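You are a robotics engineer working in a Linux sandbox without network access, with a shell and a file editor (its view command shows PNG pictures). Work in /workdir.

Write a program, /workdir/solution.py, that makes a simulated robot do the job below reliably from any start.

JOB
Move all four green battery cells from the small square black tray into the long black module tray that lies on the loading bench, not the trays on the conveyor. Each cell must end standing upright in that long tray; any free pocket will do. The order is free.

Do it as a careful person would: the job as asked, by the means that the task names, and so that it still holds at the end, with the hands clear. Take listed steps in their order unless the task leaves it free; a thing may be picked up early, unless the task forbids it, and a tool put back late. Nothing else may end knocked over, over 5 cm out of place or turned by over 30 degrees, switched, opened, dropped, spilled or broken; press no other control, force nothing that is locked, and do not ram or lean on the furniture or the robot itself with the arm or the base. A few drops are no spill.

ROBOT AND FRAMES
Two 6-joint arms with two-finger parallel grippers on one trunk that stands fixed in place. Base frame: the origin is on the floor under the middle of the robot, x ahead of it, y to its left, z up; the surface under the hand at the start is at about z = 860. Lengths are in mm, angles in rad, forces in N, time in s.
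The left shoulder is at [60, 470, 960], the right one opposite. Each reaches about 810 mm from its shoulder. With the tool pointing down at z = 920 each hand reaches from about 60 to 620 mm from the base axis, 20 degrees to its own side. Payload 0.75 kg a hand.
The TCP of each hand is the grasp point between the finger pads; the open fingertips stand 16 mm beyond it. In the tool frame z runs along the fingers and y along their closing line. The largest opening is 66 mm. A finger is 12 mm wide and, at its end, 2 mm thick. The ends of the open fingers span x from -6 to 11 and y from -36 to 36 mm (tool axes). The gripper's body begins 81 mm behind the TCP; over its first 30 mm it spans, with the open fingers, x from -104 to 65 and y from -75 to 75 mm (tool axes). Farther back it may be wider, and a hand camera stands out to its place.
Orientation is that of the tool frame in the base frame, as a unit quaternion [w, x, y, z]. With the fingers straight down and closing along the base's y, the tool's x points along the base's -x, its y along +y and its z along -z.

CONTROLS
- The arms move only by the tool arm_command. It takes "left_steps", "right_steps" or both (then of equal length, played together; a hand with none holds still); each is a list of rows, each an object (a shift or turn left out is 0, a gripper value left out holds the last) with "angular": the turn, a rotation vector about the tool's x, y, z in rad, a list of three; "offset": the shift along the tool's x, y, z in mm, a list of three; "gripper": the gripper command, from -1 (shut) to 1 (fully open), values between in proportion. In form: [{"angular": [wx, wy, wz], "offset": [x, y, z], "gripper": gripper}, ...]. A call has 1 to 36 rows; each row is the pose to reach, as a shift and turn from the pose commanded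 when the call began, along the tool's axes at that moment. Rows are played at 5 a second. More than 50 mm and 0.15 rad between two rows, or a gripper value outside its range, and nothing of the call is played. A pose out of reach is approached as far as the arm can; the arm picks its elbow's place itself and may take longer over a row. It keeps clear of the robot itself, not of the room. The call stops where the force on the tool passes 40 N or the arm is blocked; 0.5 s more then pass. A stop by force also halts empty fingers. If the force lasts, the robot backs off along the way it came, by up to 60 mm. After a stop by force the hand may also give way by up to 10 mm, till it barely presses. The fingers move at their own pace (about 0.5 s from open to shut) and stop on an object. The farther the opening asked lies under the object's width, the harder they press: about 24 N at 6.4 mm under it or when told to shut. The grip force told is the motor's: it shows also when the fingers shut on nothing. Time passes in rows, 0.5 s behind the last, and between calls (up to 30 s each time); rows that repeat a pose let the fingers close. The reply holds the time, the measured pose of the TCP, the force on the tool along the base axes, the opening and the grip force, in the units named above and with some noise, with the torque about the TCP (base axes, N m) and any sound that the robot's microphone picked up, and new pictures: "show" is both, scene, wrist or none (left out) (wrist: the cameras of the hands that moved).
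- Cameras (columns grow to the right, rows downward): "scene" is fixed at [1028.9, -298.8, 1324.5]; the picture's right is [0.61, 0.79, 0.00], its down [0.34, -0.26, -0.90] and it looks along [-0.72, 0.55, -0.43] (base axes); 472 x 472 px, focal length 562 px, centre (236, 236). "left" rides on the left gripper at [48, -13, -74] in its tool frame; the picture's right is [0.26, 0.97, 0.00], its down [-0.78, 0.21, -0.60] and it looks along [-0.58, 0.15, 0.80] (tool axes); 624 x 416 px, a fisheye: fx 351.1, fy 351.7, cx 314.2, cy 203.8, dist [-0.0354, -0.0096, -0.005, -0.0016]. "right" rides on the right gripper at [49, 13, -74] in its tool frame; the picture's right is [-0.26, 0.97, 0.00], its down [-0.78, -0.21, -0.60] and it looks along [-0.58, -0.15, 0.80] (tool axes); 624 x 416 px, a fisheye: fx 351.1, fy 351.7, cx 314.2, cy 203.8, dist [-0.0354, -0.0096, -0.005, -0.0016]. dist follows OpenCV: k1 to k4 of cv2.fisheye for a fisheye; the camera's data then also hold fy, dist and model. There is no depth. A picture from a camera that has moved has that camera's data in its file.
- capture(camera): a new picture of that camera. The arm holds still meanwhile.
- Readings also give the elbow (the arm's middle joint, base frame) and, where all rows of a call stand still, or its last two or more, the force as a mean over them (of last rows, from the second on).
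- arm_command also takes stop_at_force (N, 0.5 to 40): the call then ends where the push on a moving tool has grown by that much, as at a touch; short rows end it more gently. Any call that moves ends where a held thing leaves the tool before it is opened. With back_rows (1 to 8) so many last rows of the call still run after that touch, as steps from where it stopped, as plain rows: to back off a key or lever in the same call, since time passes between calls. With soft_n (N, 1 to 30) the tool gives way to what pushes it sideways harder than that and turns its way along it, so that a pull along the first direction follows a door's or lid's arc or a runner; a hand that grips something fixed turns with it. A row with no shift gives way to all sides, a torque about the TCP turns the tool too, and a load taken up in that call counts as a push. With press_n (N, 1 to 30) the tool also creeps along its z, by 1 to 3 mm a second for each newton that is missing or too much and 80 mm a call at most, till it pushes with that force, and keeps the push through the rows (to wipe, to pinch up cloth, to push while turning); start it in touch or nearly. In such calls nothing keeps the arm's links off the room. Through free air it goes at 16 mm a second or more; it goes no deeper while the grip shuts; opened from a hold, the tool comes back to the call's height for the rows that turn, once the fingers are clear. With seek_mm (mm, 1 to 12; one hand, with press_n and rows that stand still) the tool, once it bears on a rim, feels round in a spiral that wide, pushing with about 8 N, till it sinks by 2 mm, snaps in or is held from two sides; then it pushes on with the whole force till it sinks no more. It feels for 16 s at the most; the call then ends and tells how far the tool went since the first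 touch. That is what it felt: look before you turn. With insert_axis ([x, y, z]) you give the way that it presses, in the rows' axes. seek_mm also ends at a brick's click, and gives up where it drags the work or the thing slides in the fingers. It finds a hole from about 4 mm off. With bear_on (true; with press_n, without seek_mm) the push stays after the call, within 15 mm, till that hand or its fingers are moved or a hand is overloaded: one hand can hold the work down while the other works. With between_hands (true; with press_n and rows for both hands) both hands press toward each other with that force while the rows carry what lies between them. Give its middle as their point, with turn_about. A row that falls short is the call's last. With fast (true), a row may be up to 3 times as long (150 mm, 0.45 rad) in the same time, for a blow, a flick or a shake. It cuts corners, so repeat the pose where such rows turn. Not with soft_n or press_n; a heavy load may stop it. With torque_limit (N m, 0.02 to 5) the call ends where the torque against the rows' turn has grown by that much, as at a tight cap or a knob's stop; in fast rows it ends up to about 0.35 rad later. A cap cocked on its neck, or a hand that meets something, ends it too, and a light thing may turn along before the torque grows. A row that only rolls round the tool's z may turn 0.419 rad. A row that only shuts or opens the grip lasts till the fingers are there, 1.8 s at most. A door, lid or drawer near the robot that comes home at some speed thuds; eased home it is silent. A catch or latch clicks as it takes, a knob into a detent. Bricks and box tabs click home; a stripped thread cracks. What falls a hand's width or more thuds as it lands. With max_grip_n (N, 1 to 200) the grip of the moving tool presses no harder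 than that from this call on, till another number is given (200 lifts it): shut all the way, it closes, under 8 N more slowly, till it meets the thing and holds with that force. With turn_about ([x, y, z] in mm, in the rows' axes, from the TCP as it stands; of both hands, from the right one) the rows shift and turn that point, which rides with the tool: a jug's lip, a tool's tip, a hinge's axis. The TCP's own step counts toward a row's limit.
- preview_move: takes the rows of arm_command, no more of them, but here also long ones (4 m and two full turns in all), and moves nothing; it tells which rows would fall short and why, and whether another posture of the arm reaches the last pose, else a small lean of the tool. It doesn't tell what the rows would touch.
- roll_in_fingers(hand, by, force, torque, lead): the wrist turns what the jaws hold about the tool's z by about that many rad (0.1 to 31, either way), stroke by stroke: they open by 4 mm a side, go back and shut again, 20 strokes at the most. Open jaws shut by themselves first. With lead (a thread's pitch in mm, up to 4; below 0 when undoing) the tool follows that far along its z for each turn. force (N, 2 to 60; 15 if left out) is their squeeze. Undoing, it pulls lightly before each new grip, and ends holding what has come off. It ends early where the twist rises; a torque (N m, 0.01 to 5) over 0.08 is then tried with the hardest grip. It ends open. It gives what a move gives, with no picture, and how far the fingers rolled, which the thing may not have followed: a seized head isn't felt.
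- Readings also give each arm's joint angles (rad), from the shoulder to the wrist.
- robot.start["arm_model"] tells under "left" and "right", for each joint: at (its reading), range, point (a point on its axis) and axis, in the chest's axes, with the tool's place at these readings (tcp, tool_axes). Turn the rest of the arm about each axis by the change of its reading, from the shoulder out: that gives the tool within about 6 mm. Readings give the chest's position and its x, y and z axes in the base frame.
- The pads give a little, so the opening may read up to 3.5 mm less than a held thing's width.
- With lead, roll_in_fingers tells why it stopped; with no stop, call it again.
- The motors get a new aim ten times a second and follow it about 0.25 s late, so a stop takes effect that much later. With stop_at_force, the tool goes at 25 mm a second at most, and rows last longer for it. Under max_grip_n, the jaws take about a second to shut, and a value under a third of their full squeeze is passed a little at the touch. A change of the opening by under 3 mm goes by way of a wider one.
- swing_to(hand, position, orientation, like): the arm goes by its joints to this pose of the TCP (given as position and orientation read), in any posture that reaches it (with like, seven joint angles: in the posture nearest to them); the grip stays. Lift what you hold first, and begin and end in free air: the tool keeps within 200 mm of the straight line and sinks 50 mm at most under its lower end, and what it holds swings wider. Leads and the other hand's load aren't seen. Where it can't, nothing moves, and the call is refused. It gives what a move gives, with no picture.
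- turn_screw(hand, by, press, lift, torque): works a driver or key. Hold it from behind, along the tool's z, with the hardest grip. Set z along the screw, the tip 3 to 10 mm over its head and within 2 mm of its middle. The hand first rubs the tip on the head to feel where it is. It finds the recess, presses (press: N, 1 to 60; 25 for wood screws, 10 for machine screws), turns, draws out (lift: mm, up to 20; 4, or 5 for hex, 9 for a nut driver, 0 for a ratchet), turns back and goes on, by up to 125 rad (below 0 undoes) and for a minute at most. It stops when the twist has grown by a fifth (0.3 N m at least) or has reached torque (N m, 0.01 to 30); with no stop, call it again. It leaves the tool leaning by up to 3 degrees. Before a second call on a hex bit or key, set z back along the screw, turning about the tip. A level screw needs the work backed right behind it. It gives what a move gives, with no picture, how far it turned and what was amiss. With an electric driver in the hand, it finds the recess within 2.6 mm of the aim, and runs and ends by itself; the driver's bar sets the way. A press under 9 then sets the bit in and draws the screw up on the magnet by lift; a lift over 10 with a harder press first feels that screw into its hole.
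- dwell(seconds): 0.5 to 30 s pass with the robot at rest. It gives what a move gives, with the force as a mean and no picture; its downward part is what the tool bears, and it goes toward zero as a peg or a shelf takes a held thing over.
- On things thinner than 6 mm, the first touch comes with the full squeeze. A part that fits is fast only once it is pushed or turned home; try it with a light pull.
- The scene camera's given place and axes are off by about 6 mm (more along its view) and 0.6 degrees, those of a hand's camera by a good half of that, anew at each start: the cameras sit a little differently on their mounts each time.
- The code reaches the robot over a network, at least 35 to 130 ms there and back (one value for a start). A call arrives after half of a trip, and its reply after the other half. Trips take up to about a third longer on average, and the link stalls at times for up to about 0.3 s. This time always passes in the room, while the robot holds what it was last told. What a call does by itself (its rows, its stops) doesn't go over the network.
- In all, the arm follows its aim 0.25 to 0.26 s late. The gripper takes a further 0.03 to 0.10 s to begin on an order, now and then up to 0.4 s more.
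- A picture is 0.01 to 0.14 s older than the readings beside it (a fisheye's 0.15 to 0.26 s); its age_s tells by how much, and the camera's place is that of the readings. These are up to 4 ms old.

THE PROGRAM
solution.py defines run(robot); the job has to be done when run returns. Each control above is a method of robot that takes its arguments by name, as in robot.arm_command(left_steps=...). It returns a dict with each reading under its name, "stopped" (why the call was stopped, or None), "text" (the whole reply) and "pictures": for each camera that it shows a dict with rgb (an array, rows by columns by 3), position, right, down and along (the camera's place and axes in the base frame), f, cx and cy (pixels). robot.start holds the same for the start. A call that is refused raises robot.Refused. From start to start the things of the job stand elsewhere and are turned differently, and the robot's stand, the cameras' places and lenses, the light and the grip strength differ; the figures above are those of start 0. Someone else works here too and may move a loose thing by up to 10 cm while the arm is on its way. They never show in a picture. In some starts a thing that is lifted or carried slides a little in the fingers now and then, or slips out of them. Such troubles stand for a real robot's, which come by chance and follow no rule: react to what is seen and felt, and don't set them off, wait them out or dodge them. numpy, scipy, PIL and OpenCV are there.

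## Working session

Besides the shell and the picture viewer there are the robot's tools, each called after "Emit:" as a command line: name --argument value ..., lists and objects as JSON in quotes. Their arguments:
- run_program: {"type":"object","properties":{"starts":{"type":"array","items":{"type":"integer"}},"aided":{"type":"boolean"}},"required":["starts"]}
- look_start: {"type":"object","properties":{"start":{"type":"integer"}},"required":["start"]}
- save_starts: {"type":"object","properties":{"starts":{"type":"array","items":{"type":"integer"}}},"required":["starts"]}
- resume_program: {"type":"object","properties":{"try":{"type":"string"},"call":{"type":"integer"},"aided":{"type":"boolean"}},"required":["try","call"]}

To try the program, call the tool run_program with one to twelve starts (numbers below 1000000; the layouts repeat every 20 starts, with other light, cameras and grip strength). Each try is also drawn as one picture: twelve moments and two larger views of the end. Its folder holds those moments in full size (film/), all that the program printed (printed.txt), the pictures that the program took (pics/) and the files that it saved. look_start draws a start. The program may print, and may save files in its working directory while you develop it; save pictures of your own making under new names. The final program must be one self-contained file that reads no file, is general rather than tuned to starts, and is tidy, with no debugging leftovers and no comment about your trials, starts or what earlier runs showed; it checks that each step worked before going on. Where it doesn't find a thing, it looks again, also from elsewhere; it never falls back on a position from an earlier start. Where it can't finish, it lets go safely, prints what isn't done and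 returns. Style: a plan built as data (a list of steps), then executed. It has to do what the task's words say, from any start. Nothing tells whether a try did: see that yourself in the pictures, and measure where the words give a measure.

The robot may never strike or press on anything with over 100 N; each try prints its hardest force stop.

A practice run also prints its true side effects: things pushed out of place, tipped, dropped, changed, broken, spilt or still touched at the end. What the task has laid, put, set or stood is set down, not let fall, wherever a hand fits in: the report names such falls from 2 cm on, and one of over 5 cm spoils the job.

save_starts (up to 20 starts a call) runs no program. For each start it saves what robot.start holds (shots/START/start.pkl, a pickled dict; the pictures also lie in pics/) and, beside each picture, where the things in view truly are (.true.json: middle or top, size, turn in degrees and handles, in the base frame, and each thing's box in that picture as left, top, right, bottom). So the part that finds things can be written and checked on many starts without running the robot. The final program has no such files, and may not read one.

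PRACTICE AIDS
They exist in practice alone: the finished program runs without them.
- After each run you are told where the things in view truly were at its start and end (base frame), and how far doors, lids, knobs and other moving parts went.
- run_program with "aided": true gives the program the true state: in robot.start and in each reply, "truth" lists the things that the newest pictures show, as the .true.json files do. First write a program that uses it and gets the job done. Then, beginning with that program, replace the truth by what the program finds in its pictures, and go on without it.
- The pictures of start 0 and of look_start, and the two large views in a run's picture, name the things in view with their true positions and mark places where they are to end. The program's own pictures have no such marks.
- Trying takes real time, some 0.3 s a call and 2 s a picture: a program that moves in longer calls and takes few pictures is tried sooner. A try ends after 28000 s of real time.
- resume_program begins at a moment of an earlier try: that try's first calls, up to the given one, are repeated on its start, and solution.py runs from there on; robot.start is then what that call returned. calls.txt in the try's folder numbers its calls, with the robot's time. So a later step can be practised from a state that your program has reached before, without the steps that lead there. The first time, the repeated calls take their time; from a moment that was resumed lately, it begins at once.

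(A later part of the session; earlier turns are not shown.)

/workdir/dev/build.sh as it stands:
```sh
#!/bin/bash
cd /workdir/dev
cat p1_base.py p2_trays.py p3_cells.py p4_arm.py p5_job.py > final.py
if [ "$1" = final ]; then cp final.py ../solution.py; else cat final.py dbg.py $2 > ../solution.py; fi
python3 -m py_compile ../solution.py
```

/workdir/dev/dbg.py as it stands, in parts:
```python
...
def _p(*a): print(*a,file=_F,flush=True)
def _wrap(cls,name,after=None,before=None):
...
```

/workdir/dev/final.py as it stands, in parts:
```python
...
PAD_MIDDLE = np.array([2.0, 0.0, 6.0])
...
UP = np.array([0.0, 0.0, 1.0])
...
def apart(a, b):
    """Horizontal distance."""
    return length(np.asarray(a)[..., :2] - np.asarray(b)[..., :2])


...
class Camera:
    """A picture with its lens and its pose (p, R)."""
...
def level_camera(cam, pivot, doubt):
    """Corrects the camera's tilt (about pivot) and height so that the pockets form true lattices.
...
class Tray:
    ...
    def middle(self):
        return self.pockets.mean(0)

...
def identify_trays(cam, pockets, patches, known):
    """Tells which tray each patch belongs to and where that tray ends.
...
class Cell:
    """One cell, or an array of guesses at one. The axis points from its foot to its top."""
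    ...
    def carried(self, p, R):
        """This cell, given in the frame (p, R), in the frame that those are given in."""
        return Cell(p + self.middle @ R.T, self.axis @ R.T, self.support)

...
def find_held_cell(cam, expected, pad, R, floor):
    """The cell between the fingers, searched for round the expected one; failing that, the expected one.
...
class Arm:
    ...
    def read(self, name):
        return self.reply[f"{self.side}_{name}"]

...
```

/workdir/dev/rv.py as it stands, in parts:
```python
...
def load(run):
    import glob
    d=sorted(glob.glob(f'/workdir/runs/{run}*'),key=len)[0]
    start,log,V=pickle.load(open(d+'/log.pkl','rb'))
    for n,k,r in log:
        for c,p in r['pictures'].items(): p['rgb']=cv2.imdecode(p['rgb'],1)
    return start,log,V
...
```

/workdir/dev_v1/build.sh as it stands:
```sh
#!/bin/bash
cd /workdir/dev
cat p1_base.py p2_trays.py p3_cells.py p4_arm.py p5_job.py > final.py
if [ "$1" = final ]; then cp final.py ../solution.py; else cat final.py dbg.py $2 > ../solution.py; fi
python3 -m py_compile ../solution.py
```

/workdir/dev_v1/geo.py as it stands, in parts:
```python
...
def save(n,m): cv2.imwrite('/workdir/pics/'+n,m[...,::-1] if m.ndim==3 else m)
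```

Emit:
run_program --starts '[138,239,340,441,542,643,744,845,946,1047,1148,1249]'

```text
start 138: the program ran to its end; ended at 348 s after 206 calls; force stops 0; side effects: none; picture: runs/021_start138/film.png
truly, at the start (base frame, mm): green battery cell middle [409.0, 21.0, 898.0], turned 180.0 degrees; module tray top [557.0, -40.0, 866.0], turned -180.0 degrees; green battery cell middle [285.0, 21.0, 898.0], turned 180.0 degrees; green battery cell middle [398.0, -101.0, 898.0], turned -180.0 degrees; green battery cell middle [275.0, -102.0, 898.0], turned 180.0 degrees; spare tray middle [352.0, -40.0, 870.0], turned 180.0 degrees; module tray middle [557.0, -40.0, 870.0], turned -180.0 degrees; kitchen scale tare button middle [709.0, 55.0, 879.0], slid to -0.0 (shut 0.0, open 2.0); charger start button middle [655.0, -416.0, 904.0], slid to -0.0 (shut 0.0, open 4.0); marker pen middle [730.0, -250.0, 869.0], turned -96.0 degrees; charger mode switch middle [712.0, -429.0, 912.0], turned to 0.0 degrees (shut -60.0, open 60.0)
truly, at the end (base frame, mm): green battery cell middle [510.0, 145.0, 898.0], turned -163.0 degrees; module tray top [557.0, -40.0, 866.0], turned 180.0 degrees; green battery cell middle [521.0, -225.0, 898.0], turned 144.0 degrees; green battery cell middle [511.0, -151.0, 898.0], turned 168.0 degrees; green battery cell middle [501.0, -77.0, 898.0], turned 161.0 degrees; charger start button middle [655.0, -416.0, 904.0], slid to -0.0 (shut 0.0, open 4.0); charger mode switch middle [712.0, -429.0, 912.0], turned to 0.0 degrees (shut -60.0, open 60.0)
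truly, parts that move: kitchen scale tare button slides from 0 (shut) to 2 (open) mm: -0 at the start, -0 to -0 on the way, -0 at the end; charger start button slides from 0 (shut) to 4 (open) mm: -0 at the start, -0 to -0 on the way, -0 at the end; charger mode switch turns from -60 (shut) to 60 (open) degrees: 0 at the start, 0 to 0 on the way, 0 at the end; scan button slides from 0 (shut) to 4 (open) mm: -0 at the start, -0 to -0 on the way, -0 at the end; charger lid turns from 0 (shut) to 100 (open) degrees: 100 at the start, 100 to 100 on the way, 100 at the end; charger left contact pin slides from 0 (shut) to 4 (open) mm: -0 at the start, -0 to -0 on the way, -0 at the end; charger right contact pin slides from 0 (shut) to 4 (open) mm: -0 at the start, -0 to -0 on the way, -0 at the end
All 4 cells stand in the long tray.

start 239: the program ran to its end; ended at 289 s after 192 calls; force stops 0; side effects: none; picture: runs/021_start239/film.png
truly, at the start (base frame, mm): green battery cell middle [367.0, 129.0, 898.0], turned 180.0 degrees; module tray top [549.0, 85.0, 866.0], turned 180.0 degrees; green battery cell middle [243.0, 129.0, 898.0], turned 180.0 degrees; green battery cell middle [356.0, 7.0, 898.0], turned -180.0 degrees; green battery cell middle [233.0, 6.0, 898.0], turned 180.0 degrees; spare tray middle [310.0, 68.0, 870.0], turned 180.0 degrees; module tray middle [549.0, 85.0, 870.0], turned 180.0 degrees
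truly, at the end (base frame, mm): green battery cell middle [513.0, 197.0, 898.0], turned -166.0 degrees; module tray top [549.0, 85.0, 866.0], turned 180.0 degrees; green battery cell middle [503.0, 270.0, 898.0], turned -142.0 degrees; green battery cell middle [482.0, 123.0, 898.0], turned -162.0 degrees; green battery cell middle [565.0, 270.0, 898.0], turned -131.0 degrees; charger start button middle [655.0, -416.0, 904.0], slid to -0.0 (shut 0.0, open 4.0); spare tray middle [308.0, 75.0, 870.0], turned -180.0 degrees; charger mode switch middle [712.0, -429.0, 912.0], turned to 0.0 degrees (shut -60.0, open 60.0)
truly, parts that move: charger start button slides from 0 (shut) to 4 (open) mm: -0 at the start, -0 to -0 on the way, -0 at the end; charger mode switch turns from -60 (shut) to 60 (open) degrees: 0 at the start, 0 to 0 on the way, 0 at the end; kitchen scale tare button slides from 0 (shut) to 2 (open) mm: -0 at the start, -0 to -0 on the way, -0 at the end; scan button slides from 0 (shut) to 4 (open) mm: -0 at the start, -0 to -0 on the way, -0 at the end
All 4 cells stand in the long tray.

start 340: the program ran to its end; ended at 271 s after 180 calls; force stops 0; side effects: none; picture: runs/021_start340/film.png
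truly, at the start (base frame, mm): green battery cell middle [400.0, 171.0, 898.0], turned 180.0 degrees; module tray top [548.0, 110.0, 866.0], turned 180.0 degrees; green battery cell middle [276.0, 171.0, 898.0], turned 180.0 degrees; green battery cell middle [389.0, 48.0, 898.0], turned -180.0 degrees; green battery cell middle [266.0, 48.0, 898.0], turned 180.0 degrees; spare tray middle [343.0, 110.0, 870.0], turned 180.0 degrees; module tray middle [548.0, 110.0, 870.0], turned 180.0 degrees; marker pen middle [730.0, -100.0, 869.0], turned -96.0 degrees; kitchen scale tare button middle [709.0, 205.0, 879.0], slid to -0.0 (shut 0.0, open 2.0); charger mode switch middle [712.0, -279.0, 912.0], turned to 0.0 degrees (shut -60.0, open 60.0)
truly, at the end (base frame, mm): green battery cell middle [523.0, 295.0, 898.0], turned -158.0 degrees; module tray top [548.0, 110.0, 866.0], turned 180.0 degrees; green battery cell middle [502.0, 196.0, 898.0], turned -151.0 degrees; green battery cell middle [564.0, 246.0, 898.0], turned -150.0 degrees; green battery cell middle [512.0, 122.0, 898.0], turned -151.0 degrees; spare tray middle [340.0, 117.0, 870.0], turned -180.0 degrees; sponge middle [400.0, -870.0, 976.0]
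truly, parts that move: kitchen scale tare button slides from 0 (shut) to 2 (open) mm: -0 at the start, -0 to -0 on the way, -0 at the end; charger mode switch turns from -60 (shut) to 60 (open) degrees: 0 at the start, 0 to 0 on the way, 0 at the end; scan button slides from 0 (shut) to 4 (open) mm: -0 at the start, -0 to -0 on the way, -0 at the end; charger start button slides from 0 (shut) to 4 (open) mm: -0 at the start, -0 to -0 on the way, -0 at the end
All 4 cells stand in the long tray.

start 441: the program ran to its end; ended at 290 s after 183 calls; force stops 0; side effects: none; picture: runs/021_start441/film.png
truly, at the start (base frame, mm): green battery cell middle [367.0, -17.0, 898.0], turned 180.0 degrees; module tray top [529.0, -19.0, 866.0], turned 180.0 degrees; green battery cell middle [243.0, -17.0, 898.0], turned 180.0 degrees; green battery cell middle [356.0, -140.0, 898.0], turned -180.0 degrees; green battery cell middle [233.0, -140.0, 898.0], turned 180.0 degrees; spare tray middle [310.0, -78.0, 870.0], turned 180.0 degrees; module tray middle [529.0, -19.0, 870.0], turned 180.0 degrees; charger start button middle [655.0, -366.0, 904.0], slid to -0.0 (shut 0.0, open 4.0); charger mode switch middle [712.0, -379.0, 912.0], turned to 0.0 degrees (shut -60.0, open 60.0); marker pen middle [730.0, -200.0, 869.0], turned -96.0 degrees
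truly, at the end (base frame, mm): green battery cell middle [545.0, 166.0, 898.0], turned -146.0 degrees; module tray top [529.0, -19.0, 866.0], turned 180.0 degrees; green battery cell middle [483.0, 166.0, 898.0], turned -147.0 degrees; green battery cell middle [483.0, -130.0, 898.0], turned 172.0 degrees; green battery cell middle [493.0, -204.0, 898.0], turned 150.0 degrees; spare tray middle [308.0, -79.0, 870.0], turned -180.0 degrees
truly, parts that move: charger start button slides from 0 (shut) to 4 (open) mm: -0 at the start, -0 to -0 on the way, -0 at the end; charger mode switch turns from -60 (shut) to 60 (open) degrees: 0 at the start, 0 to 0 on the way, 0 at the end; charger lid turns from 0 (shut) to 100 (open) degrees: 100 at the start, 100 to 100 on the way, 100 at the end; scan button slides from 0 (shut) to 4 (open) mm: -0 at the start, -0 to -0 on the way, -0 at the end; kitchen scale tare button slides from 0 (shut) to 2 (open) mm: -0 at the start, -0 to -0 on the way, -0 at the end; charger left contact pin slides from 0 (shut) to 4 (open) mm: -0 at the start, -0 to -0 on the way, -0 at the end; charger right contact pin slides from 0 (shut) to 4 (open) mm: -0 at the start, -0 to -0 on the way, -0 at the end
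All 4 cells stand in the long tray.

start 542: the program ran to its end; ended at 270 s after 186 calls; force stops 0; side effects: none; picture: runs/021_start542/film.png
truly, at the start (base frame, mm): green battery cell middle [367.0, 260.0, 898.0], turned 180.0 degrees; module tray top [515.0, 199.0, 866.0], turned 180.0 degrees; green battery cell middle [243.0, 260.0, 898.0], turned 180.0 degrees; green battery cell middle [356.0, 137.0, 898.0], turned -180.0 degrees; green battery cell middle [233.0, 137.0, 898.0], turned 180.0 degrees; spare tray middle [310.0, 199.0, 870.0], turned 180.0 degrees; module tray middle [515.0, 199.0, 870.0], turned 180.0 degrees
truly, at the end (base frame, mm): green battery cell middle [469.0, 384.0, 898.0], turned -157.0 degrees; module tray top [515.0, 199.0, 866.0], turned 180.0 degrees; green battery cell middle [479.0, 310.0, 898.0], turned -157.0 degrees; green battery cell middle [468.0, 236.0, 898.0], turned -165.0 degrees; green battery cell middle [530.0, 335.0, 898.0], turned -135.0 degrees; spare tray middle [307.0, 204.0, 870.0], turned 179.0 degrees; module tray middle [515.0, 199.0, 870.0], turned 180.0 degrees; charger start button middle [655.0, -316.0, 904.0], slid to -0.0 (shut 0.0, open 4.0)
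truly, parts that move: charger start button slides from 0 (shut) to 4 (open) mm: -0 at the start, -0 to -0 on the way, -0 at the end; kitchen scale tare button slides from 0 (shut) to 2 (open) mm: -0 at the start, -0 to -0 on the way, -0 at the end; scan button slides from 0 (shut) to 4 (open) mm: -0 at the start, -0 to -0 on the way, -0 at the end
All 4 cells stand in the long tray.

start 643: the program ran to its end; ended at 283 s after 178 calls; force stops 0; side effects: none; picture: runs/021_start643/film.png
truly, at the start (base frame, mm): green battery cell middle [367.0, -33.0, 898.0], turned 180.0 degrees; module tray top [515.0, -94.0, 866.0], turned -180.0 degrees; green battery cell middle [243.0, -33.0, 898.0], turned 180.0 degrees; green battery cell middle [356.0, -155.0, 898.0], turned -180.0 degrees; green battery cell middle [233.0, -156.0, 898.0], turned 180.0 degrees; spare tray middle [310.0, -94.0, 870.0], turned 180.0 degrees; module tray middle [515.0, -94.0, 870.0], turned -180.0 degrees; charger start button middle [655.0, -416.0, 904.0], slid to -0.0 (shut 0.0, open 4.0); charger mode switch middle [712.0, -429.0, 912.0], turned to 0.0 degrees (shut -60.0, open 60.0); marker pen middle [730.0, -250.0, 869.0], turned -96.0 degrees; charger lid middle [767.0, -525.0, 1004.0], turned to 100.0 degrees (shut 0.0, open 100.0)
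truly, at the end (base frame, mm): green battery cell middle [479.0, -131.0, 898.0], turned 165.0 degrees; module tray top [515.0, -94.0, 866.0], turned -180.0 degrees; green battery cell middle [541.0, -280.0, 898.0], turned 139.0 degrees; green battery cell middle [468.0, -205.0, 898.0], turned 167.0 degrees; green battery cell middle [479.0, -279.0, 898.0], turned 141.0 degrees; charger start button middle [655.0, -416.0, 904.0], slid to -0.0 (shut 0.0, open 4.0); spare tray middle [307.0, -99.0, 870.0], turned -180.0 degrees; charger mode switch middle [712.0, -429.0, 912.0], turned to 0.0 degrees (shut -60.0, open 60.0)
truly, parts that move: charger start button slides from 0 (shut) to 4 (open) mm: -0 at the start, -0 to -0 on the way, -0 at the end; charger mode switch turns from -60 (shut) to 60 (open) degrees: 0 at the start, 0 to 0 on the way, 0 at the end; charger lid turns from 0 (shut) to 100 (open) degrees: 100 at the start, 100 to 100 on the way, 100 at the end; scan button slides from 0 (shut) to 4 (open) mm: -0 at the start, -0 to -0 on the way, -0 at the end; kitchen scale tare button slides from 0 (shut) to 2 (open) mm: -0 at the start, -0 to -0 on the way, -0 at the end; charger left contact pin slides from 0 (shut) to 4 (open) mm: -0 at the start, -0 to -0 on the way, -0 at the end; charger right contact pin slides from 0 (shut) to 4 (open) mm: -0 at the start, -0 to -0 on the way, -0 at the end
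All 4 cells stand in the long tray.

start 744: the program ran to its end; ended at 281 s after 179 calls; force stops 0; side effects: none; picture: runs/021_start744/film.png
truly, at the start (base frame, mm): green battery cell middle [367.0, -76.0, 898.0], turned 180.0 degrees; module tray top [515.0, -137.0, 866.0], turned 180.0 degrees; green battery cell middle [243.0, -76.0, 898.0], turned 180.0 degrees; green battery cell middle [356.0, -199.0, 898.0], turned -180.0 degrees; green battery cell middle [232.0, -199.0, 898.0], turned 180.0 degrees; spare tray middle [310.0, -137.0, 870.0], turned 180.0 degrees; module tray middle [515.0, -137.0, 870.0], turned 180.0 degrees; charger start button middle [655.0, -416.0, 904.0], slid to -0.0 (shut 0.0, open 4.0); charger mode switch middle [712.0, -429.0, 912.0], turned to 0.0 degrees (shut -60.0, open 60.0); charger lid middle [767.0, -525.0, 1004.0], turned to 100.0 degrees (shut 0.0, open 100.0); kitchen scale tare button middle [709.0, 55.0, 879.0], slid to -0.0 (shut 0.0, open 2.0)
truly, at the end (base frame, mm): green battery cell middle [479.0, -224.0, 898.0], turned 166.0 degrees; module tray top [515.0, -137.0, 866.0], turned 180.0 degrees; green battery cell middle [468.0, -149.0, 898.0], turned 155.0 degrees; green battery cell middle [468.0, -298.0, 898.0], turned 160.0 degrees; green battery cell middle [521.0, -323.0, 898.0], turned 137.0 degrees; spare tray middle [306.0, -141.0, 870.0], turned 180.0 degrees; charger start button middle [655.0, -416.0, 904.0], slid to -0.0 (shut 0.0, open 4.0); charger mode switch middle [712.0, -429.0, 912.0], turned to 0.0 degrees (shut -60.0, open 60.0); module tray middle [515.0, -137.0, 870.0], turned 180.0 degrees
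truly, parts that move: charger start button slides from 0 (shut) to 4 (open) mm: -0 at the start, -0 to -0 on the way, -0 at the end; charger mode switch turns from -60 (shut) to 60 (open) degrees: 0 at the start, 0 to 0 on the way, 0 at the end; charger lid turns from 0 (shut) to 100 (open) degrees: 100 at the start, 100 to 100 on the way, 100 at the end; kitchen scale tare button slides from 0 (shut) to 2 (open) mm: -0 at the start, -0 to -0 on the way, -0 at the end; scan button slides from 0 (shut) to 4 (open) mm: -0 at the start, -0 to -0 on the way, -0 at the end; charger right contact pin slides from 0 (shut) to 4 (open) mm: -0 at the start, -0 to -0 on the way, -0 at the end; charger left contact pin slides from 0 (shut) to 4 (open) mm: -0 at the start, -0 to -0 on the way, -0 at the end
All 4 cells stand in the long tray.

start 845: the program ran to its end; ended at 269 s after 170 calls; force stops 0; side effects: none; picture: runs/021_start845/film.png
truly, at the start (base frame, mm): green battery cell middle [367.0, 207.0, 898.0], turned 180.0 degrees; module tray top [515.0, 146.0, 866.0], turned 180.0 degrees; green battery cell middle [243.0, 207.0, 898.0], turned 180.0 degrees; green battery cell middle [356.0, 84.0, 898.0], turned -180.0 degrees; green battery cell middle [233.0, 84.0, 898.0], turned 180.0 degrees; spare tray middle [310.0, 146.0, 870.0], turned 180.0 degrees; module tray middle [515.0, 146.0, 870.0], turned 180.0 degrees; charger start button middle [655.0, -266.0, 904.0], slid to -0.0 (shut 0.0, open 4.0); marker pen middle [730.0, -100.0, 869.0], turned -96.0 degrees; kitchen scale tare button middle [709.0, 205.0, 879.0], slid to -0.0 (shut 0.0, open 2.0); charger mode switch middle [712.0, -279.0, 912.0], turned to 0.0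 degrees (shut -60.0, open 60.0)
truly, at the end (base frame, mm): green battery cell middle [469.0, 331.0, 898.0], turned -158.0 degrees; module tray top [515.0, 146.0, 866.0], turned 180.0 degrees; green battery cell middle [479.0, 257.0, 898.0], turned -150.0 degrees; green battery cell middle [490.0, 183.0, 898.0], turned -161.0 degrees; green battery cell middle [531.0, 331.0, 898.0], turned -131.0 degrees; spare tray middle [310.0, 148.0, 870.0], turned 180.0 degrees; sponge middle [400.0, -870.0, 976.0]; module tray middle [515.0, 146.0, 870.0], turned 180.0 degrees; charger start button middle [655.0, -266.0, 904.0], slid to -0.0 (shut 0.0, open 4.0)
truly, parts that move: charger start button slides from 0 (shut) to 4 (open) mm: -0 at the start, -0 to -0 on the way, -0 at the end; kitchen scale tare button slides from 0 (shut) to 2 (open) mm: -0 at the start, -0 to -0 on the way, -0 at the end; charger mode switch turns from -60 (shut) to 60 (open) degrees: 0 at the start, 0 to 0 on the way, 0 at the end; scan button slides from 0 (shut) to 4 (open) mm: -0 at the start, -0 to -0 on the way, -0 at the end
All 4 cells stand in the long tray.

start 946: the program ran to its end; ended at 317 s after 196 calls; force stops 0; side effects: none; picture: runs/021_start946/film.png
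truly, at the start (base frame, mm): green battery cell middle [367.0, 91.0, 898.0], turned 180.0 degrees; module tray top [515.0, 30.0, 866.0], turned 180.0 degrees; green battery cell middle [243.0, 91.0, 898.0], turned 180.0 degrees; green battery cell middle [356.0, -32.0, 898.0], turned -180.0 degrees; green battery cell middle [233.0, -32.0, 898.0], turned 180.0 degrees; spare tray middle [310.0, 30.0, 870.0], turned 180.0 degrees; module tray middle [515.0, 30.0, 870.0], turned 180.0 degrees; charger start button middle [655.0, -266.0, 904.0], slid to -0.0 (shut 0.0, open 4.0); marker pen middle [730.0, -100.0, 869.0], turned -96.0 degrees; charger mode switch middle [712.0, -279.0, 912.0], turned to 0.0 degrees (shut -60.0, open 60.0); kitchen scale tare button middle [709.0, 205.0, 879.0], slid to -0.0 (shut 0.0, open 2.0)
truly, at the end (base frame, mm): green battery cell middle [467.0, 216.0, 898.0], turned -161.0 degrees; module tray top [514.0, 30.0, 866.0], turned -180.0 degrees; green battery cell middle [477.0, 142.0, 898.0], turned -156.0 degrees; green battery cell middle [479.0, -155.0, 898.0], turned 161.0 degrees; green battery cell middle [468.0, -81.0, 898.0], turned 160.0 degrees; sponge middle [400.0, -870.0, 976.0]
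truly, parts that move: charger start button slides from 0 (shut) to 4 (open) mm: -0 at the start, -0 to -0 on the way, -0 at the end; charger mode switch turns from -60 (shut) to 60 (open) degrees: 0 at the start, 0 to 0 on the way, 0 at the end; kitchen scale tare button slides from 0 (shut) to 2 (open) mm: -0 at the start, -0 to -0 on the way, -0 at the end; scan button slides from 0 (shut) to 4 (open) mm: -0 at the start, -0 to -0 on the way, -0 at the end; charger right contact pin slides from 0 (shut) to 4 (open) mm: -0 at the start, -0 to -0 on the way, -0 at the end; charger left contact pin slides from 0 (shut) to 4 (open) mm: -0 at the start, -0 to -0 on the way, -0 at the end; charger lid turns from 0 (shut) to 100 (open) degrees: 100 at the start, 100 to 100 on the way, 100 at the end
All 4 cells stand in the long tray.

start 1047: the program ran to its end; ended at 397 s after 245 calls; force stops 0; side effects: none; picture: runs/021_start1047/film.png
truly, at the start (base frame, mm): green battery cell middle [467.0, 176.0, 898.0], turned 180.0 degrees; module tray top [615.0, 115.0, 866.0], turned 180.0 degrees; green battery cell middle [343.0, 176.0, 898.0], turned 180.0 degrees; green battery cell middle [456.0, 53.0, 898.0], turned -180.0 degrees; green battery cell middle [333.0, 53.0, 898.0], turned 180.0 degrees; spare tray middle [410.0, 115.0, 870.0], turned 180.0 degrees; module tray middle [615.0, 115.0, 870.0], turned 180.0 degrees
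truly, at the end (base frame, mm): green battery cell middle [569.0, 300.0, 898.0], turned -161.0 degrees; module tray top [615.0, 115.0, 866.0], turned 180.0 degrees; green battery cell middle [558.0, 226.0, 898.0], turned -80.0 degrees; green battery cell middle [630.0, 300.0, 898.0], turned -150.0 degrees; green battery cell middle [548.0, 151.0, 898.0], turned -155.0 degrees; spare tray middle [409.0, 118.0, 870.0], turned -180.0 degrees
truly, parts that move: kitchen scale tare button slides from 0 (shut) to 2 (open) mm: -0 at the start, -0 to -0 on the way, -0 at the end; scan button slides from 0 (shut) to 4 (open) mm: -0 at the start, -0 to -0 on the way, -0 at the end
Trouble: no free pocket of the long tray is in sight and reach
Trouble: no free pocket of the long tray is in sight and reach
Trouble: no free pocket of the long tray is in sight and reach
All 4 cells stand in the long tray.

start 1148: the program ran to its end; ended at 278 s after 184 calls; force stops 0; side effects: none; picture: runs/021_start1148/film.png
truly, at the start (base frame, mm): green battery cell middle [417.0, 107.0, 898.0], turned 180.0 degrees; module tray top [565.0, 46.0, 866.0], turned 180.0 degrees; green battery cell middle [293.0, 107.0, 898.0], turned 180.0 degrees; green battery cell middle [406.0, -16.0, 898.0], turned -180.0 degrees; green battery cell middle [283.0, -16.0, 898.0], turned 180.0 degrees; spare tray middle [360.0, 46.0, 870.0], turned 180.0 degrees; module tray middle [565.0, 46.0, 870.0], turned 180.0 degrees; charger start button middle [705.0, -266.0, 904.0], slid to -0.0 (shut 0.0, open 4.0); kitchen scale tare button middle [759.0, 205.0, 879.0], slid to -0.0 (shut 0.0, open 2.0)
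truly, at the end (base frame, mm): green battery cell middle [519.0, 231.0, 898.0], turned -163.0 degrees; module tray top [565.0, 46.0, 866.0], turned 180.0 degrees; green battery cell middle [580.0, 231.0, 898.0], turned -146.0 degrees; green battery cell middle [508.0, 157.0, 898.0], turned -159.0 degrees; green battery cell middle [498.0, 83.0, 898.0], turned -155.0 degrees; sponge middle [450.0, -870.0, 976.0]
truly, parts that move: charger start button slides from 0 (shut) to 4 (open) mm: -0 at the start, -0 to -0 on the way, -0 at the end; kitchen scale tare button slides from 0 (shut) to 2 (open) mm: -0 at the start, -0 to -0 on the way, -0 at the end; scan button slides from 0 (shut) to 4 (open) mm: -0 at the start, -0 to -0 on the way, -0 at the end; charger mode switch turns from -60 (shut) to 60 (open) degrees: 0 at the start, 0 to 0 on the way, 0 at the end
All 4 cells stand in the long tray.

start 1249: the program ran to its end; ended at 329 s after 213 calls; force stops 0; side effects: none; picture: runs/021_start1249/film.png
truly, at the start (base frame, mm): green battery cell middle [417.0, -70.0, 898.0], turned 180.0 degrees; module tray top [611.0, -67.0, 866.0], turned 180.0 degrees; green battery cell middle [293.0, -70.0, 898.0], turned 180.0 degrees; green battery cell middle [406.0, -193.0, 898.0], turned -180.0 degrees; green battery cell middle [282.0, -193.0, 898.0], turned 180.0 degrees; spare tray middle [360.0, -131.0, 870.0], turned 180.0 degrees; charger start button middle [705.0, -466.0, 904.0], slid to -0.0 (shut 0.0, open 4.0); charger mode switch middle [762.0, -479.0, 912.0], turned to 0.0 degrees (shut -60.0, open 60.0); module tray middle [611.0, -67.0, 870.0], turned 180.0 degrees; charger lid middle [817.0, -575.0, 1004.0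], turned to 100.0 degrees (shut 0.0, open 100.0); marker pen middle [780.0, -300.0, 869.0], turned -96.0 degrees
truly, at the end (base frame, mm): green battery cell middle [551.0, -104.0, 898.0], turned 165.0 degrees; module tray top [609.0, -68.0, 866.0], turned 179.0 degrees; green battery cell middle [632.0, -253.0, 898.0], turned 140.0 degrees; green battery cell middle [570.0, -253.0, 898.0], turned 162.0 degrees; green battery cell middle [540.0, -177.0, 898.0], turned 155.0 degrees; spare tray middle [358.0, -134.0, 870.0], turned 179.0 degrees; charger start button middle [705.0, -466.0, 904.0], slid to -0.0 (shut 0.0, open 4.0)
truly, parts that move: charger start button slides from 0 (shut) to 4 (open) mm: -0 at the start, -0 to -0 on the way, -0 at the end; charger mode switch turns from -60 (shut) to 60 (open) degrees: 0 at the start, 0 to 0 on the way, 0 at the end; charger lid turns from 0 (shut) to 100 (open) degrees: 100 at the start, 100 to 100 on the way, 100 at the end; kitchen scale tare button slides from 0 (shut) to 2 (open) mm: -0 at the start, -0 to -0 on the way, -0 at the end; scan button slides from 0 (shut) to 4 (open) mm: -0 at the start, -0 to -0 on the way, -0 at the end; charger left contact pin slides from 0 (shut) to 4 (open) mm: -0 at the start, -0 to -0 on the way, -0 at the end; charger right contact pin slides from 0 (shut) to 4 (open) mm: -0 at the start, -0 to -0 on the way, -0 at the end
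Trouble: no cell to be moved is near [ 544. -102.  913.]
All 4 cells stand in the long tray.
```

```bash
cd /workdir; md5sum solution.py dev/final.py; ls runs/021_start1047 runs/021_start1047/pics | head -40; cat runs/021_start1047/printed.txt; sed -n '40,125p' runs/021_start1047/calls.txt | cut -c1-170
```

```text
7ff0aa0931745614f23f638b20ffd36c  solution.py
7ff0aa0931745614f23f638b20ffd36c  dev/final.py
runs/021_start1047:
calls.txt
film
film.png
pics
printed.txt
solution.py

runs/021_start1047/pics:
000_left.json
000_left.png
000_right.json
000_right.png
000_scene.json
000_scene.png
001_scene.json
001_scene.png
005_left.json
005_left.png
009_left.json
009_left.png
011_left.json
011_left.png
015_left.json
015_left.png
017_left.json
017_left.png
020_left.json
020_left.png
025_left.json
025_left.png
027_left.json
027_left.png
031_left.json
031_left.png
033_left.json
033_left.png
052_left.json
052_left.png
057_left.json
Trouble: no free pocket of the long tray is in sight and reach
Trouble: no free pocket of the long tray is in sight and reach
Trouble: no free pocket of the long tray is in sight and reach
All 4 cells stand in the long tray.
40 62.1 s arm_command
41 63.5 s arm_command
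42 64.4 s arm_command
43 67.3 s arm_command
44 69.3 s arm_command
45 70.2 s arm_command
46 71.0 s arm_command
47 73.0 s arm_command
48 75.6 s arm_command
49 76.3 s arm_command
50 78.3 s arm_command
51 79.5 s arm_command
52 80.2 s arm_command
53 82.6 s arm_command
54 83.4 s arm_command
55 84.7 s arm_command
56 85.4 s arm_command
57 87.4 s arm_command
58 89.4 s arm_command
59 91.0 s arm_command
60 91.8 s arm_command
61 96.7 s arm_command
62 97.5 s arm_command
63 99.0 s arm_command
64 99.8 s arm_command
65 102.1 s arm_command
66 102.9 s arm_command
67 104.6 s arm_command
68 106.0 s arm_command
69 106.7 s arm_command
70 108.4 s arm_command
71 109.2 s arm_command
72 110.8 s arm_command
73 111.5 s arm_command
74 113.5 s arm_command
75 114.8 s arm_command
76 115.5 s arm_command
77 116.9 s arm_command
78 117.7 s arm_command
79 119.5 s arm_command
80 120.2 s arm_command
81 122.4 s arm_command
82 125.8 s arm_command
83 126.5 s arm_command
84 129.2 s arm_command
85 130.0 s arm_command
86 132.2 s arm_command
87 132.9 s arm_command
88 135.8 s arm_command
89 136.6 s arm_command
90 140.7 s arm_command
91 141.5 s arm_command
92 144.4 s arm_command
93 145.2 s arm_command
94 147.0 s arm_command
95 147.8 s arm_command
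96 150.1 s arm_command
97 150.8 s arm_command
98 155.6 s arm_command
99 156.7 s arm_command
100 157.5 s arm_command
101 159.7 s arm_command
102 164.5 s arm_command
103 165.8 s arm_command
104 167.4 s arm_command
105 169.4 s arm_command
106 170.7 s arm_command
107 170.8 s capture
108 175.2 s arm_command
109 176.0 s arm_command
110 180.9 s arm_command
111 181.7 s arm_command
112 184.1 s arm_command
113 188.3 s arm_command
114 189.0 s arm_command
115 191.4 s arm_command
116 192.8 s arm_command
117 193.6 s arm_command
118 195.8 s arm_command
119 196.6 s arm_command
120 198.1 s arm_command
121 198.8 s arm_command
122 201.1 s arm_command
123 203.1 s arm_command
124 204.9 s arm_command
125 205.6 s arm_command
```

View /workdir/runs/021_start1047/film.png

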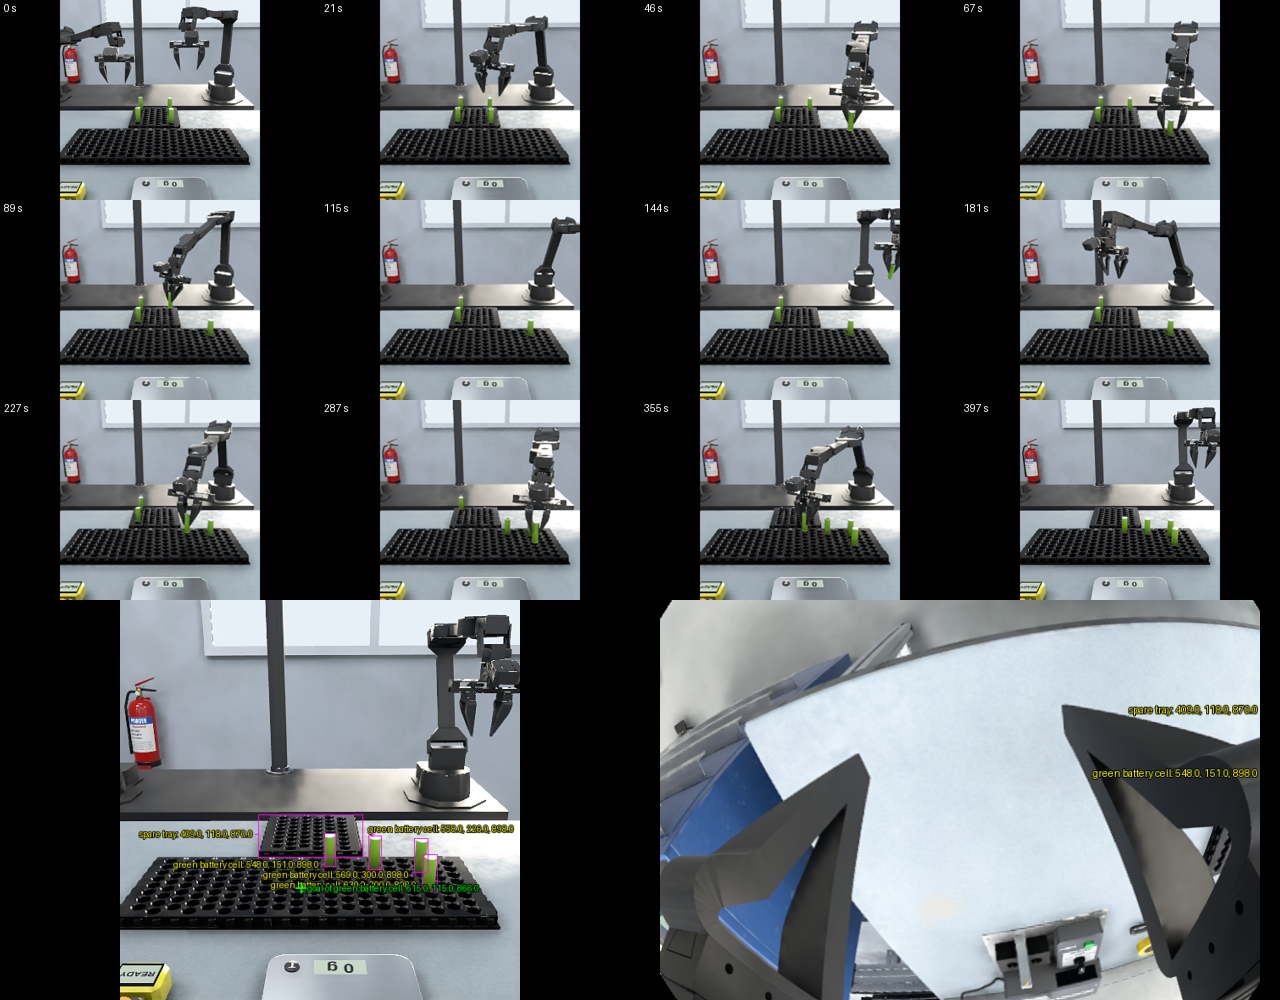

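```bash
cd /workdir/dev; cp final.py final_run021.py; cat > x_reach.py <<'EOF'

_wrap(Job,'first_in_reach',lambda s,r,p:_p('   reach',r,'lean %.1f'%np.degrees(s.arm.held_lean),[(q[:2].round().tolist(),round(float(apart(q,s.arm.shoulder)))) for q in p[:5]]))
_wrap(Job,'standing_grip',lambda s,R:_p('   grip lean %.0f'%np.degrees(np.arccos(-R[2,2].clip(-1,1))),'taken',[q[:2].round().tolist() for q in s.taken]))
EOF
./build.sh dbg x_reach.py
```

```text
(no output)
```

Emit:
run_program --starts '[1047,1249]'

```text
start 1047: the program ran to its end; ended at 280 s after 181 calls; force stops 0; side effects: none; picture: runs/022_start1047/film.png
truly, at the start (base frame, mm): green battery cell middle [467.0, 176.0, 898.0], turned 180.0 degrees; module tray top [615.0, 115.0, 866.0], turned 180.0 degrees; green battery cell middle [343.0, 176.0, 898.0], turned 180.0 degrees; green battery cell middle [456.0, 53.0, 898.0], turned -180.0 degrees; green battery cell middle [333.0, 53.0, 898.0], turned 180.0 degrees; spare tray middle [410.0, 115.0, 870.0], turned 180.0 degrees; module tray middle [615.0, 115.0, 870.0], turned 180.0 degrees
truly, at the end (base frame, mm): green battery cell middle [569.0, 251.0, 898.0], turned -167.0 degrees; module tray top [615.0, 115.0, 866.0], turned 180.0 degrees; green battery cell middle [611.0, 300.0, 898.0], turned -153.0 degrees; green battery cell middle [558.0, 177.0, 898.0], turned -164.0 degrees; green battery cell middle [548.0, 102.0, 898.0], turned -158.0 degrees; spare tray middle [409.0, 119.0, 870.0], turned 180.0 degrees
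truly, parts that move: kitchen scale tare button slides from 0 (shut) to 2 (open) mm: -0 at the start, -0 to -0 on the way, -0 at the end; scan button slides from 0 (shut) to 4 (open) mm: -0 at the start, -0 to -0 on the way, -0 at the end
All 4 cells stand in the long tray.

start 1249: the program ran to its end; ended at 354 s after 232 calls; force stops 0; side effects: none; picture: runs/022_start1249/film.png
truly, at the start (base frame, mm): green battery cell middle [417.0, -70.0, 898.0], turned 180.0 degrees; module tray top [611.0, -67.0, 866.0], turned 180.0 degrees; green battery cell middle [293.0, -70.0, 898.0], turned 180.0 degrees; green battery cell middle [406.0, -193.0, 898.0], turned -180.0 degrees; green battery cell middle [282.0, -193.0, 898.0], turned 180.0 degrees; spare tray middle [360.0, -131.0, 870.0], turned 180.0 degrees; charger start button middle [705.0, -466.0, 904.0], slid to -0.0 (shut 0.0, open 4.0); charger mode switch middle [762.0, -479.0, 912.0], turned to 0.0 degrees (shut -60.0, open 60.0); module tray middle [611.0, -67.0, 870.0], turned 180.0 degrees; charger lid middle [817.0, -575.0, 1004.0], turned to 100.0 degrees (shut 0.0, open 100.0); marker pen middle [780.0, -300.0, 869.0], turned -96.0 degrees
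truly, at the end (base frame, mm): green battery cell middle [553.0, -104.0, 898.0], turned 165.0 degrees; module tray top [610.0, -67.0, 866.0], turned 179.0 degrees; green battery cell middle [633.0, -252.0, 898.0], turned 142.0 degrees; green battery cell middle [572.0, -252.0, 898.0], turned 162.0 degrees; green battery cell middle [541.0, -178.0, 898.0], turned 154.0 degrees; spare tray middle [359.0, -134.0, 870.0], turned 180.0 degrees; charger start button middle [705.0, -466.0, 904.0], slid to -0.0 (shut 0.0, open 4.0)
truly, parts that move: charger start button slides from 0 (shut) to 4 (open) mm: -0 at the start, -0 to -0 on the way, -0 at the end; charger mode switch turns from -60 (shut) to 60 (open) degrees: 0 at the start, 0 to 0 on the way, 0 at the end; charger lid turns from 0 (shut) to 100 (open) degrees: 100 at the start, 100 to 100 on the way, 100 at the end; kitchen scale tare button slides from 0 (shut) to 2 (open) mm: -0 at the start, -0 to -0 on the way, -0 at the end; scan button slides from 0 (shut) to 4 (open) mm: -0 at the start, -0 to -0 on the way, -0 at the end; charger left contact pin slides from 0 (shut) to 4 (open) mm: -0 at the start, -0 to -0 on the way, -0 at the end; charger right contact pin slides from 0 (shut) to 4 (open) mm: -0 at the start, -0 to -0 on the way, -0 at the end
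Trouble: no cell to be moved is near [ 546. -102.  913.]
All 4 cells stand in the long tray.
```

```bash
cd /workdir/dev; export OMP_NUM_THREADS=1 OPENBLAS_NUM_THREADS=1; ./build.sh final; cat > t28.py <<'EOF'
import glob,json,sys
exec(open('final.py').read())
from PIL import Image
np.set_printoptions(suppress=True,linewidth=220,precision=1)
M=Rotation.from_matrix(np.array([[0.26,0.97,0],[-0.78,0.21,-0.60],[-0.58,0.15,0.80]]).T).as_matrix()
known={}; ims=[]
for f in sorted(glob.glob('/workdir/runs/021_start1047/pics/*_left.json')):
    n=int(f.split('/')[-1][:3])
    if n>82: break
    d=json.load(open(f)); d['rgb']=np.array(Image.open(f[:-4]+'png').convert('RGB'))
    c0=Camera(d); R=c0.R@M.T; p=c0.p-R@[48,-13,-74]
    cam,pockets,patches=level_camera(c0,p,1.0)
    tr=identify_trays(cam,pockets,patches,known); known.update(tr)
    R=cam.R@M.T; p=cam.p-R@[48,-13,-74]
    s=''
    if n in (25,27,31) or n>=75:
        ex=Cell(p+R@PAD_MIDDLE,UP); h=find_held_cell(cam,ex,p+R@PAD_MIDDLE,R,0).carried(-p@R,R.T)
        s='held %s lean %.1f sup %.2f'%(h.middle-PAD_MIDDLE,np.degrees(np.arctan2(-h.axis[0],-h.axis[2])),h.support)
    print(n,p,'tool lean %.1f'%np.degrees(np.arccos(-R[2,2])),len(pockets),{k:t.middle[:2].round().tolist() for k,t in tr.items()},s)
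    if n>=60: ims.append((n,d['rgb']))
ims=ims[-6:]
for n,im in ims: cv2.putText(im,str(n),(5,25),0,0.8,(255,0,255),2)
Image.fromarray(np.vstack([np.hstack([i[1] for i in ims[k:k+2]]) for k in (0,2,4)])).save('/workdir/pics/rv.png')
EOF
python3 t28.py; grep -h "reach\|grip lean" ../runs/022_start1047/trace.txt | cut -c1-210; grep -v nudge ../runs/022_start1249/trace.txt | grep -B16 -A8 TROUBLE | grep -v "^  move" | cut -c1-190
```

```text
0 [ 335.7  250.6 1061.9] tool lean 1.7 110 {'square': [349.0, 115.0], 'long': [723.0, -276.0]} 
5 [ 379.6  182.8 1057.9] tool lean 0.7 130 {'square': [409.0, 116.0]} 
9 [ 320.   469.7 1000.4] tool lean 2.2 15 {} 
11 [ 433.5  203.4 1017.1] tool lean 1.0 119 {'square': [410.0, 115.0]} 
15 [469.3 176.1 962.3] tool lean 8.3 83 {'square': [410.0, 115.0], 'long': [685.0, -227.0]} 
17 [470.1 176.9 918.3] tool lean 7.7 37 {'square': [411.0, 115.0]} 
20 [469.6 178.4 906.4] tool lean 7.5 31 {'square': [411.0, 115.0], 'long': [619.0, -29.0]} 
25 [ 468.8  179.2 1000.9] tool lean 7.0 62 {'square': [612.0, 291.0], 'long': [406.0, 288.0]} held [ 0.9 -1.3 -1.4] lean 7.3 sup 0.83
27 [ 584.4  328.9 1014.7] tool lean 0.4 59 {} held [ 0.5 -1.2 -0.3] lean 8.1 sup 0.76
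31 [569.7 300.9 955.5] tool lean 8.1 39 {'long': [535.0, 115.0]} held [ 0.8 -1.3 -1.2] lean 7.4 sup 0.83
33 [569.8 298.9 935.6] tool lean 8.3 32 {'long': [535.0, 115.0]} 
52 [570.1 301.8 903.4] tool lean 9.5 20 {'long': [516.0, 114.0]} 
57 [ 533.2  312.3 1013.9] tool lean 0.4 54 {} 
61 [ 312.6  207.1 1021.3] tool lean 0.9 115 {'long': [619.0, -76.0], 'square': [410.0, 118.0]} 
65 [345.1 179.7 962.5] tool lean 16.0 41 {'square': [410.0, 119.0]} 
67 [343.4 178.6 917.6] tool lean 15.9 10 {'square': [411.0, 119.0]} 
70 [344.9 179.8 908.8] tool lean 15.5 14 {'square': [412.0, 119.0]} 
75 [ 342.4  181.  1000.7] tool lean 15.7 68 {'square': [409.0, 119.0]} held [ 1.9 -1.6  2. ] lean 15.1 sup 0.79
78 [ 544.2  533.9 1004.4] tool lean 1.2 23 {} held [ 0.8 -1.2  3.9] lean 16.1 sup 0.82
80 [ 544.3  535.7 1009.4] tool lean 0.7 24 {} held [ 0.9 -1.3  3.8] lean 16.0 sup 0.79
   grip lean 8 taken [[465.0, 178.0], [456.0, 55.0], [333.0, 54.0], [342.0, 177.0]]
   reach [565.3 302.8 877.2] lean 6.9 [([565.0, 303.0], 532), ([576.0, 278.0], 550), ([566.0, 253.0], 551), ([586.0, 303.0], 552), ([587.0, 254.0], 569)]
   reach [568.9 251.6 877.2] lean 7.4 [([569.0, 252.0], 554), ([589.0, 301.0], 555), ([590.0, 252.0], 573), ([600.0, 277.0], 573), ([610.0, 252.0], 592)]
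   grip lean 16 taken [[456.0, 55.0], [333.0, 54.0], [342.0, 177.0], [568.0, 251.0]]
   reach [543.8 307.2 877.2] lean 15.3 [([544.0, 307.0], 510), ([585.0, 308.0], 549), ([606.0, 309.0], 569), ([558.0, 184.0], 574), ([548.0, 159.0], 578)]
   reach None lean 16.4 []
   reach [610.  301.2 877.2] lean 16.4 [([610.0, 301.0], 575), ([560.0, 177.0], 580), ([550.0, 152.0], 584), ([621.0, 277.0], 593), ([631.0, 302.0], 595)]
   reach [609.8 300.7 877.2] lean 17.0 [([610.0, 301.0], 575), ([630.0, 301.0], 595), ([631.0, 252.0], 611), ([641.0, 277.0], 612), ([651.0, 301.0], 614)]
   grip lean 16 taken [[456.0, 55.0], [333.0, 54.0], [568.0, 251.0], [569.0, 251.0], [570.0, 251.0], [610.0, 301.0]]
   reach [541.5 352.6 877.2] lean 14.5 [([542.0, 353.0], 495), ([543.0, 303.0], 510), ([552.0, 328.0], 512), ([562.0, 353.0], 515), ([583.0, 354.0], 535)]
   reach None lean 15.4 []
   reach [560.8 177.  877.2] lean 15.4 [([561.0, 177.0], 580), ([551.0, 152.0], 585), ([581.0, 177.0], 598), ([571.0, 152.0], 602), ([562.0, 128.0], 607)]
   reach [557.8 177.8 877.2] lean 15.2 [([558.0, 178.0], 577), ([548.0, 153.0], 582), ([578.0, 178.0], 595), ([568.0, 153.0], 599), ([558.0, 128.0], 604)]
   grip lean 16 taken [[333.0, 54.0], [568.0, 251.0], [569.0, 251.0], [570.0, 251.0], [610.0, 301.0], [570.0, 251.0], [608.0, 301.0], [567.0, 252.0], [558.0, 178.0]]
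   reach [541.7 307.4 877.2] lean 15.0 [([542.0, 307.0], 508), ([547.0, 110.0], 605), ([567.0, 110.0], 622), ([636.0, 236.0], 622), ([627.0, 211.0], 623)]
   reach None lean 16.9 []
   reach [610.7 202.6 877.2] lean 16.9 [([611.0, 203.0], 612), ([550.0, 103.0], 612), ([571.0, 103.0], 629), ([641.0, 228.0], 629), ([651.0, 253.0], 630)]
   reach None lean 15.3 [([650.0, 253.0], 629), ([631.0, 203.0], 630), ([621.0, 178.0], 632), ([641.0, 179.0], 650), ([632.0, 154.0], 653)]
   reach [550.3 102.7 877.2] lean 15.3 [([550.0, 103.0], 612), ([640.0, 228.0], 629), ([650.0, 253.0], 629), ([571.0, 103.0], 629), ([631.0, 203.0], 630)]
   reach [547.8 104.3 877.2] lean 14.8 [([548.0, 104.0], 610), ([568.0, 105.0], 626), ([559.0, 80.0], 633), ([549.0, 55.0], 641), ([579.0, 80.0], 649)]
  look #217 r 59 {'long': [604.0, -64.0]} rise -1.7 [ 5.4  1.2 -0.6]
    cells [ 568.6 -248.9  898.5] 1.00/0.80; [ 537.2 -175.6  898.5] 1.00/0.76;
  look #219 r 59 {'long': [604.0, -63.0]} rise -2.1 [ 5.3  1.3 -0.6]
    cells [ 569.  -248.5  898.5] 1.00/0.79; [ 537.2 -175.2  898.5] 1.00/0.77; [ 546.2 -102.2  912.5] 1.00/0.67;
  look #221 r 59 {'long': [604.0, -63.0]} rise -2.0 [ 5.4  1.3 -0.6]
    cells [ 568.8 -248.7  898.5] 1.00/0.78; [ 537.2 -175.3  898.5] 1.00/0.72;
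  look #223 r 71 {'long': [610.0, -65.0]} rise -2.4 [ 5.8  1.  -0.6]
    cells [ 630.8 -250.5  898.5] 1.00/0.81; [ 539.9 -174.8  898.5] 1.00/0.85; [ 552.  -101.   898.5] 1.00/0.88; [ 569.1 -249.5  898.5] 1.00/0.77;
EXECUTE
FIND [ 546.2 -102.2  912.5]
  look #226 r 95 {'long': [606.0, -65.0]} rise -2.4 [ 5.5  1.2 -0.6]
    cells [ 563.7 -249.4  898.5] 1.00/0.86; [ 547.8 -101.3  898.5] 1.00/0.78; [ 534.7 -174.5  898.5] 1.00/0.85; [ 625.2 -251.1  898.5] 1.00/0.88;
!! TROUBLE no cell to be moved is near [ 546. -102.  913.]
PLAN
SURVEY
  look #230 r 103 {'long': [605.0, -65.0]} rise -2.9 [ 5.5  1.2 -0.6]
    cells [ 564.4 -249.3  898.5] 1.00/0.87; [ 547.2 -101.3  898.5] 1.00/0.82; [ 626.  -250.6  898.5] 1.00/0.87; [ 534.9 -174.8  898.5] 1.00/0.82;
EXECUTE
real 425 cpu 46
```

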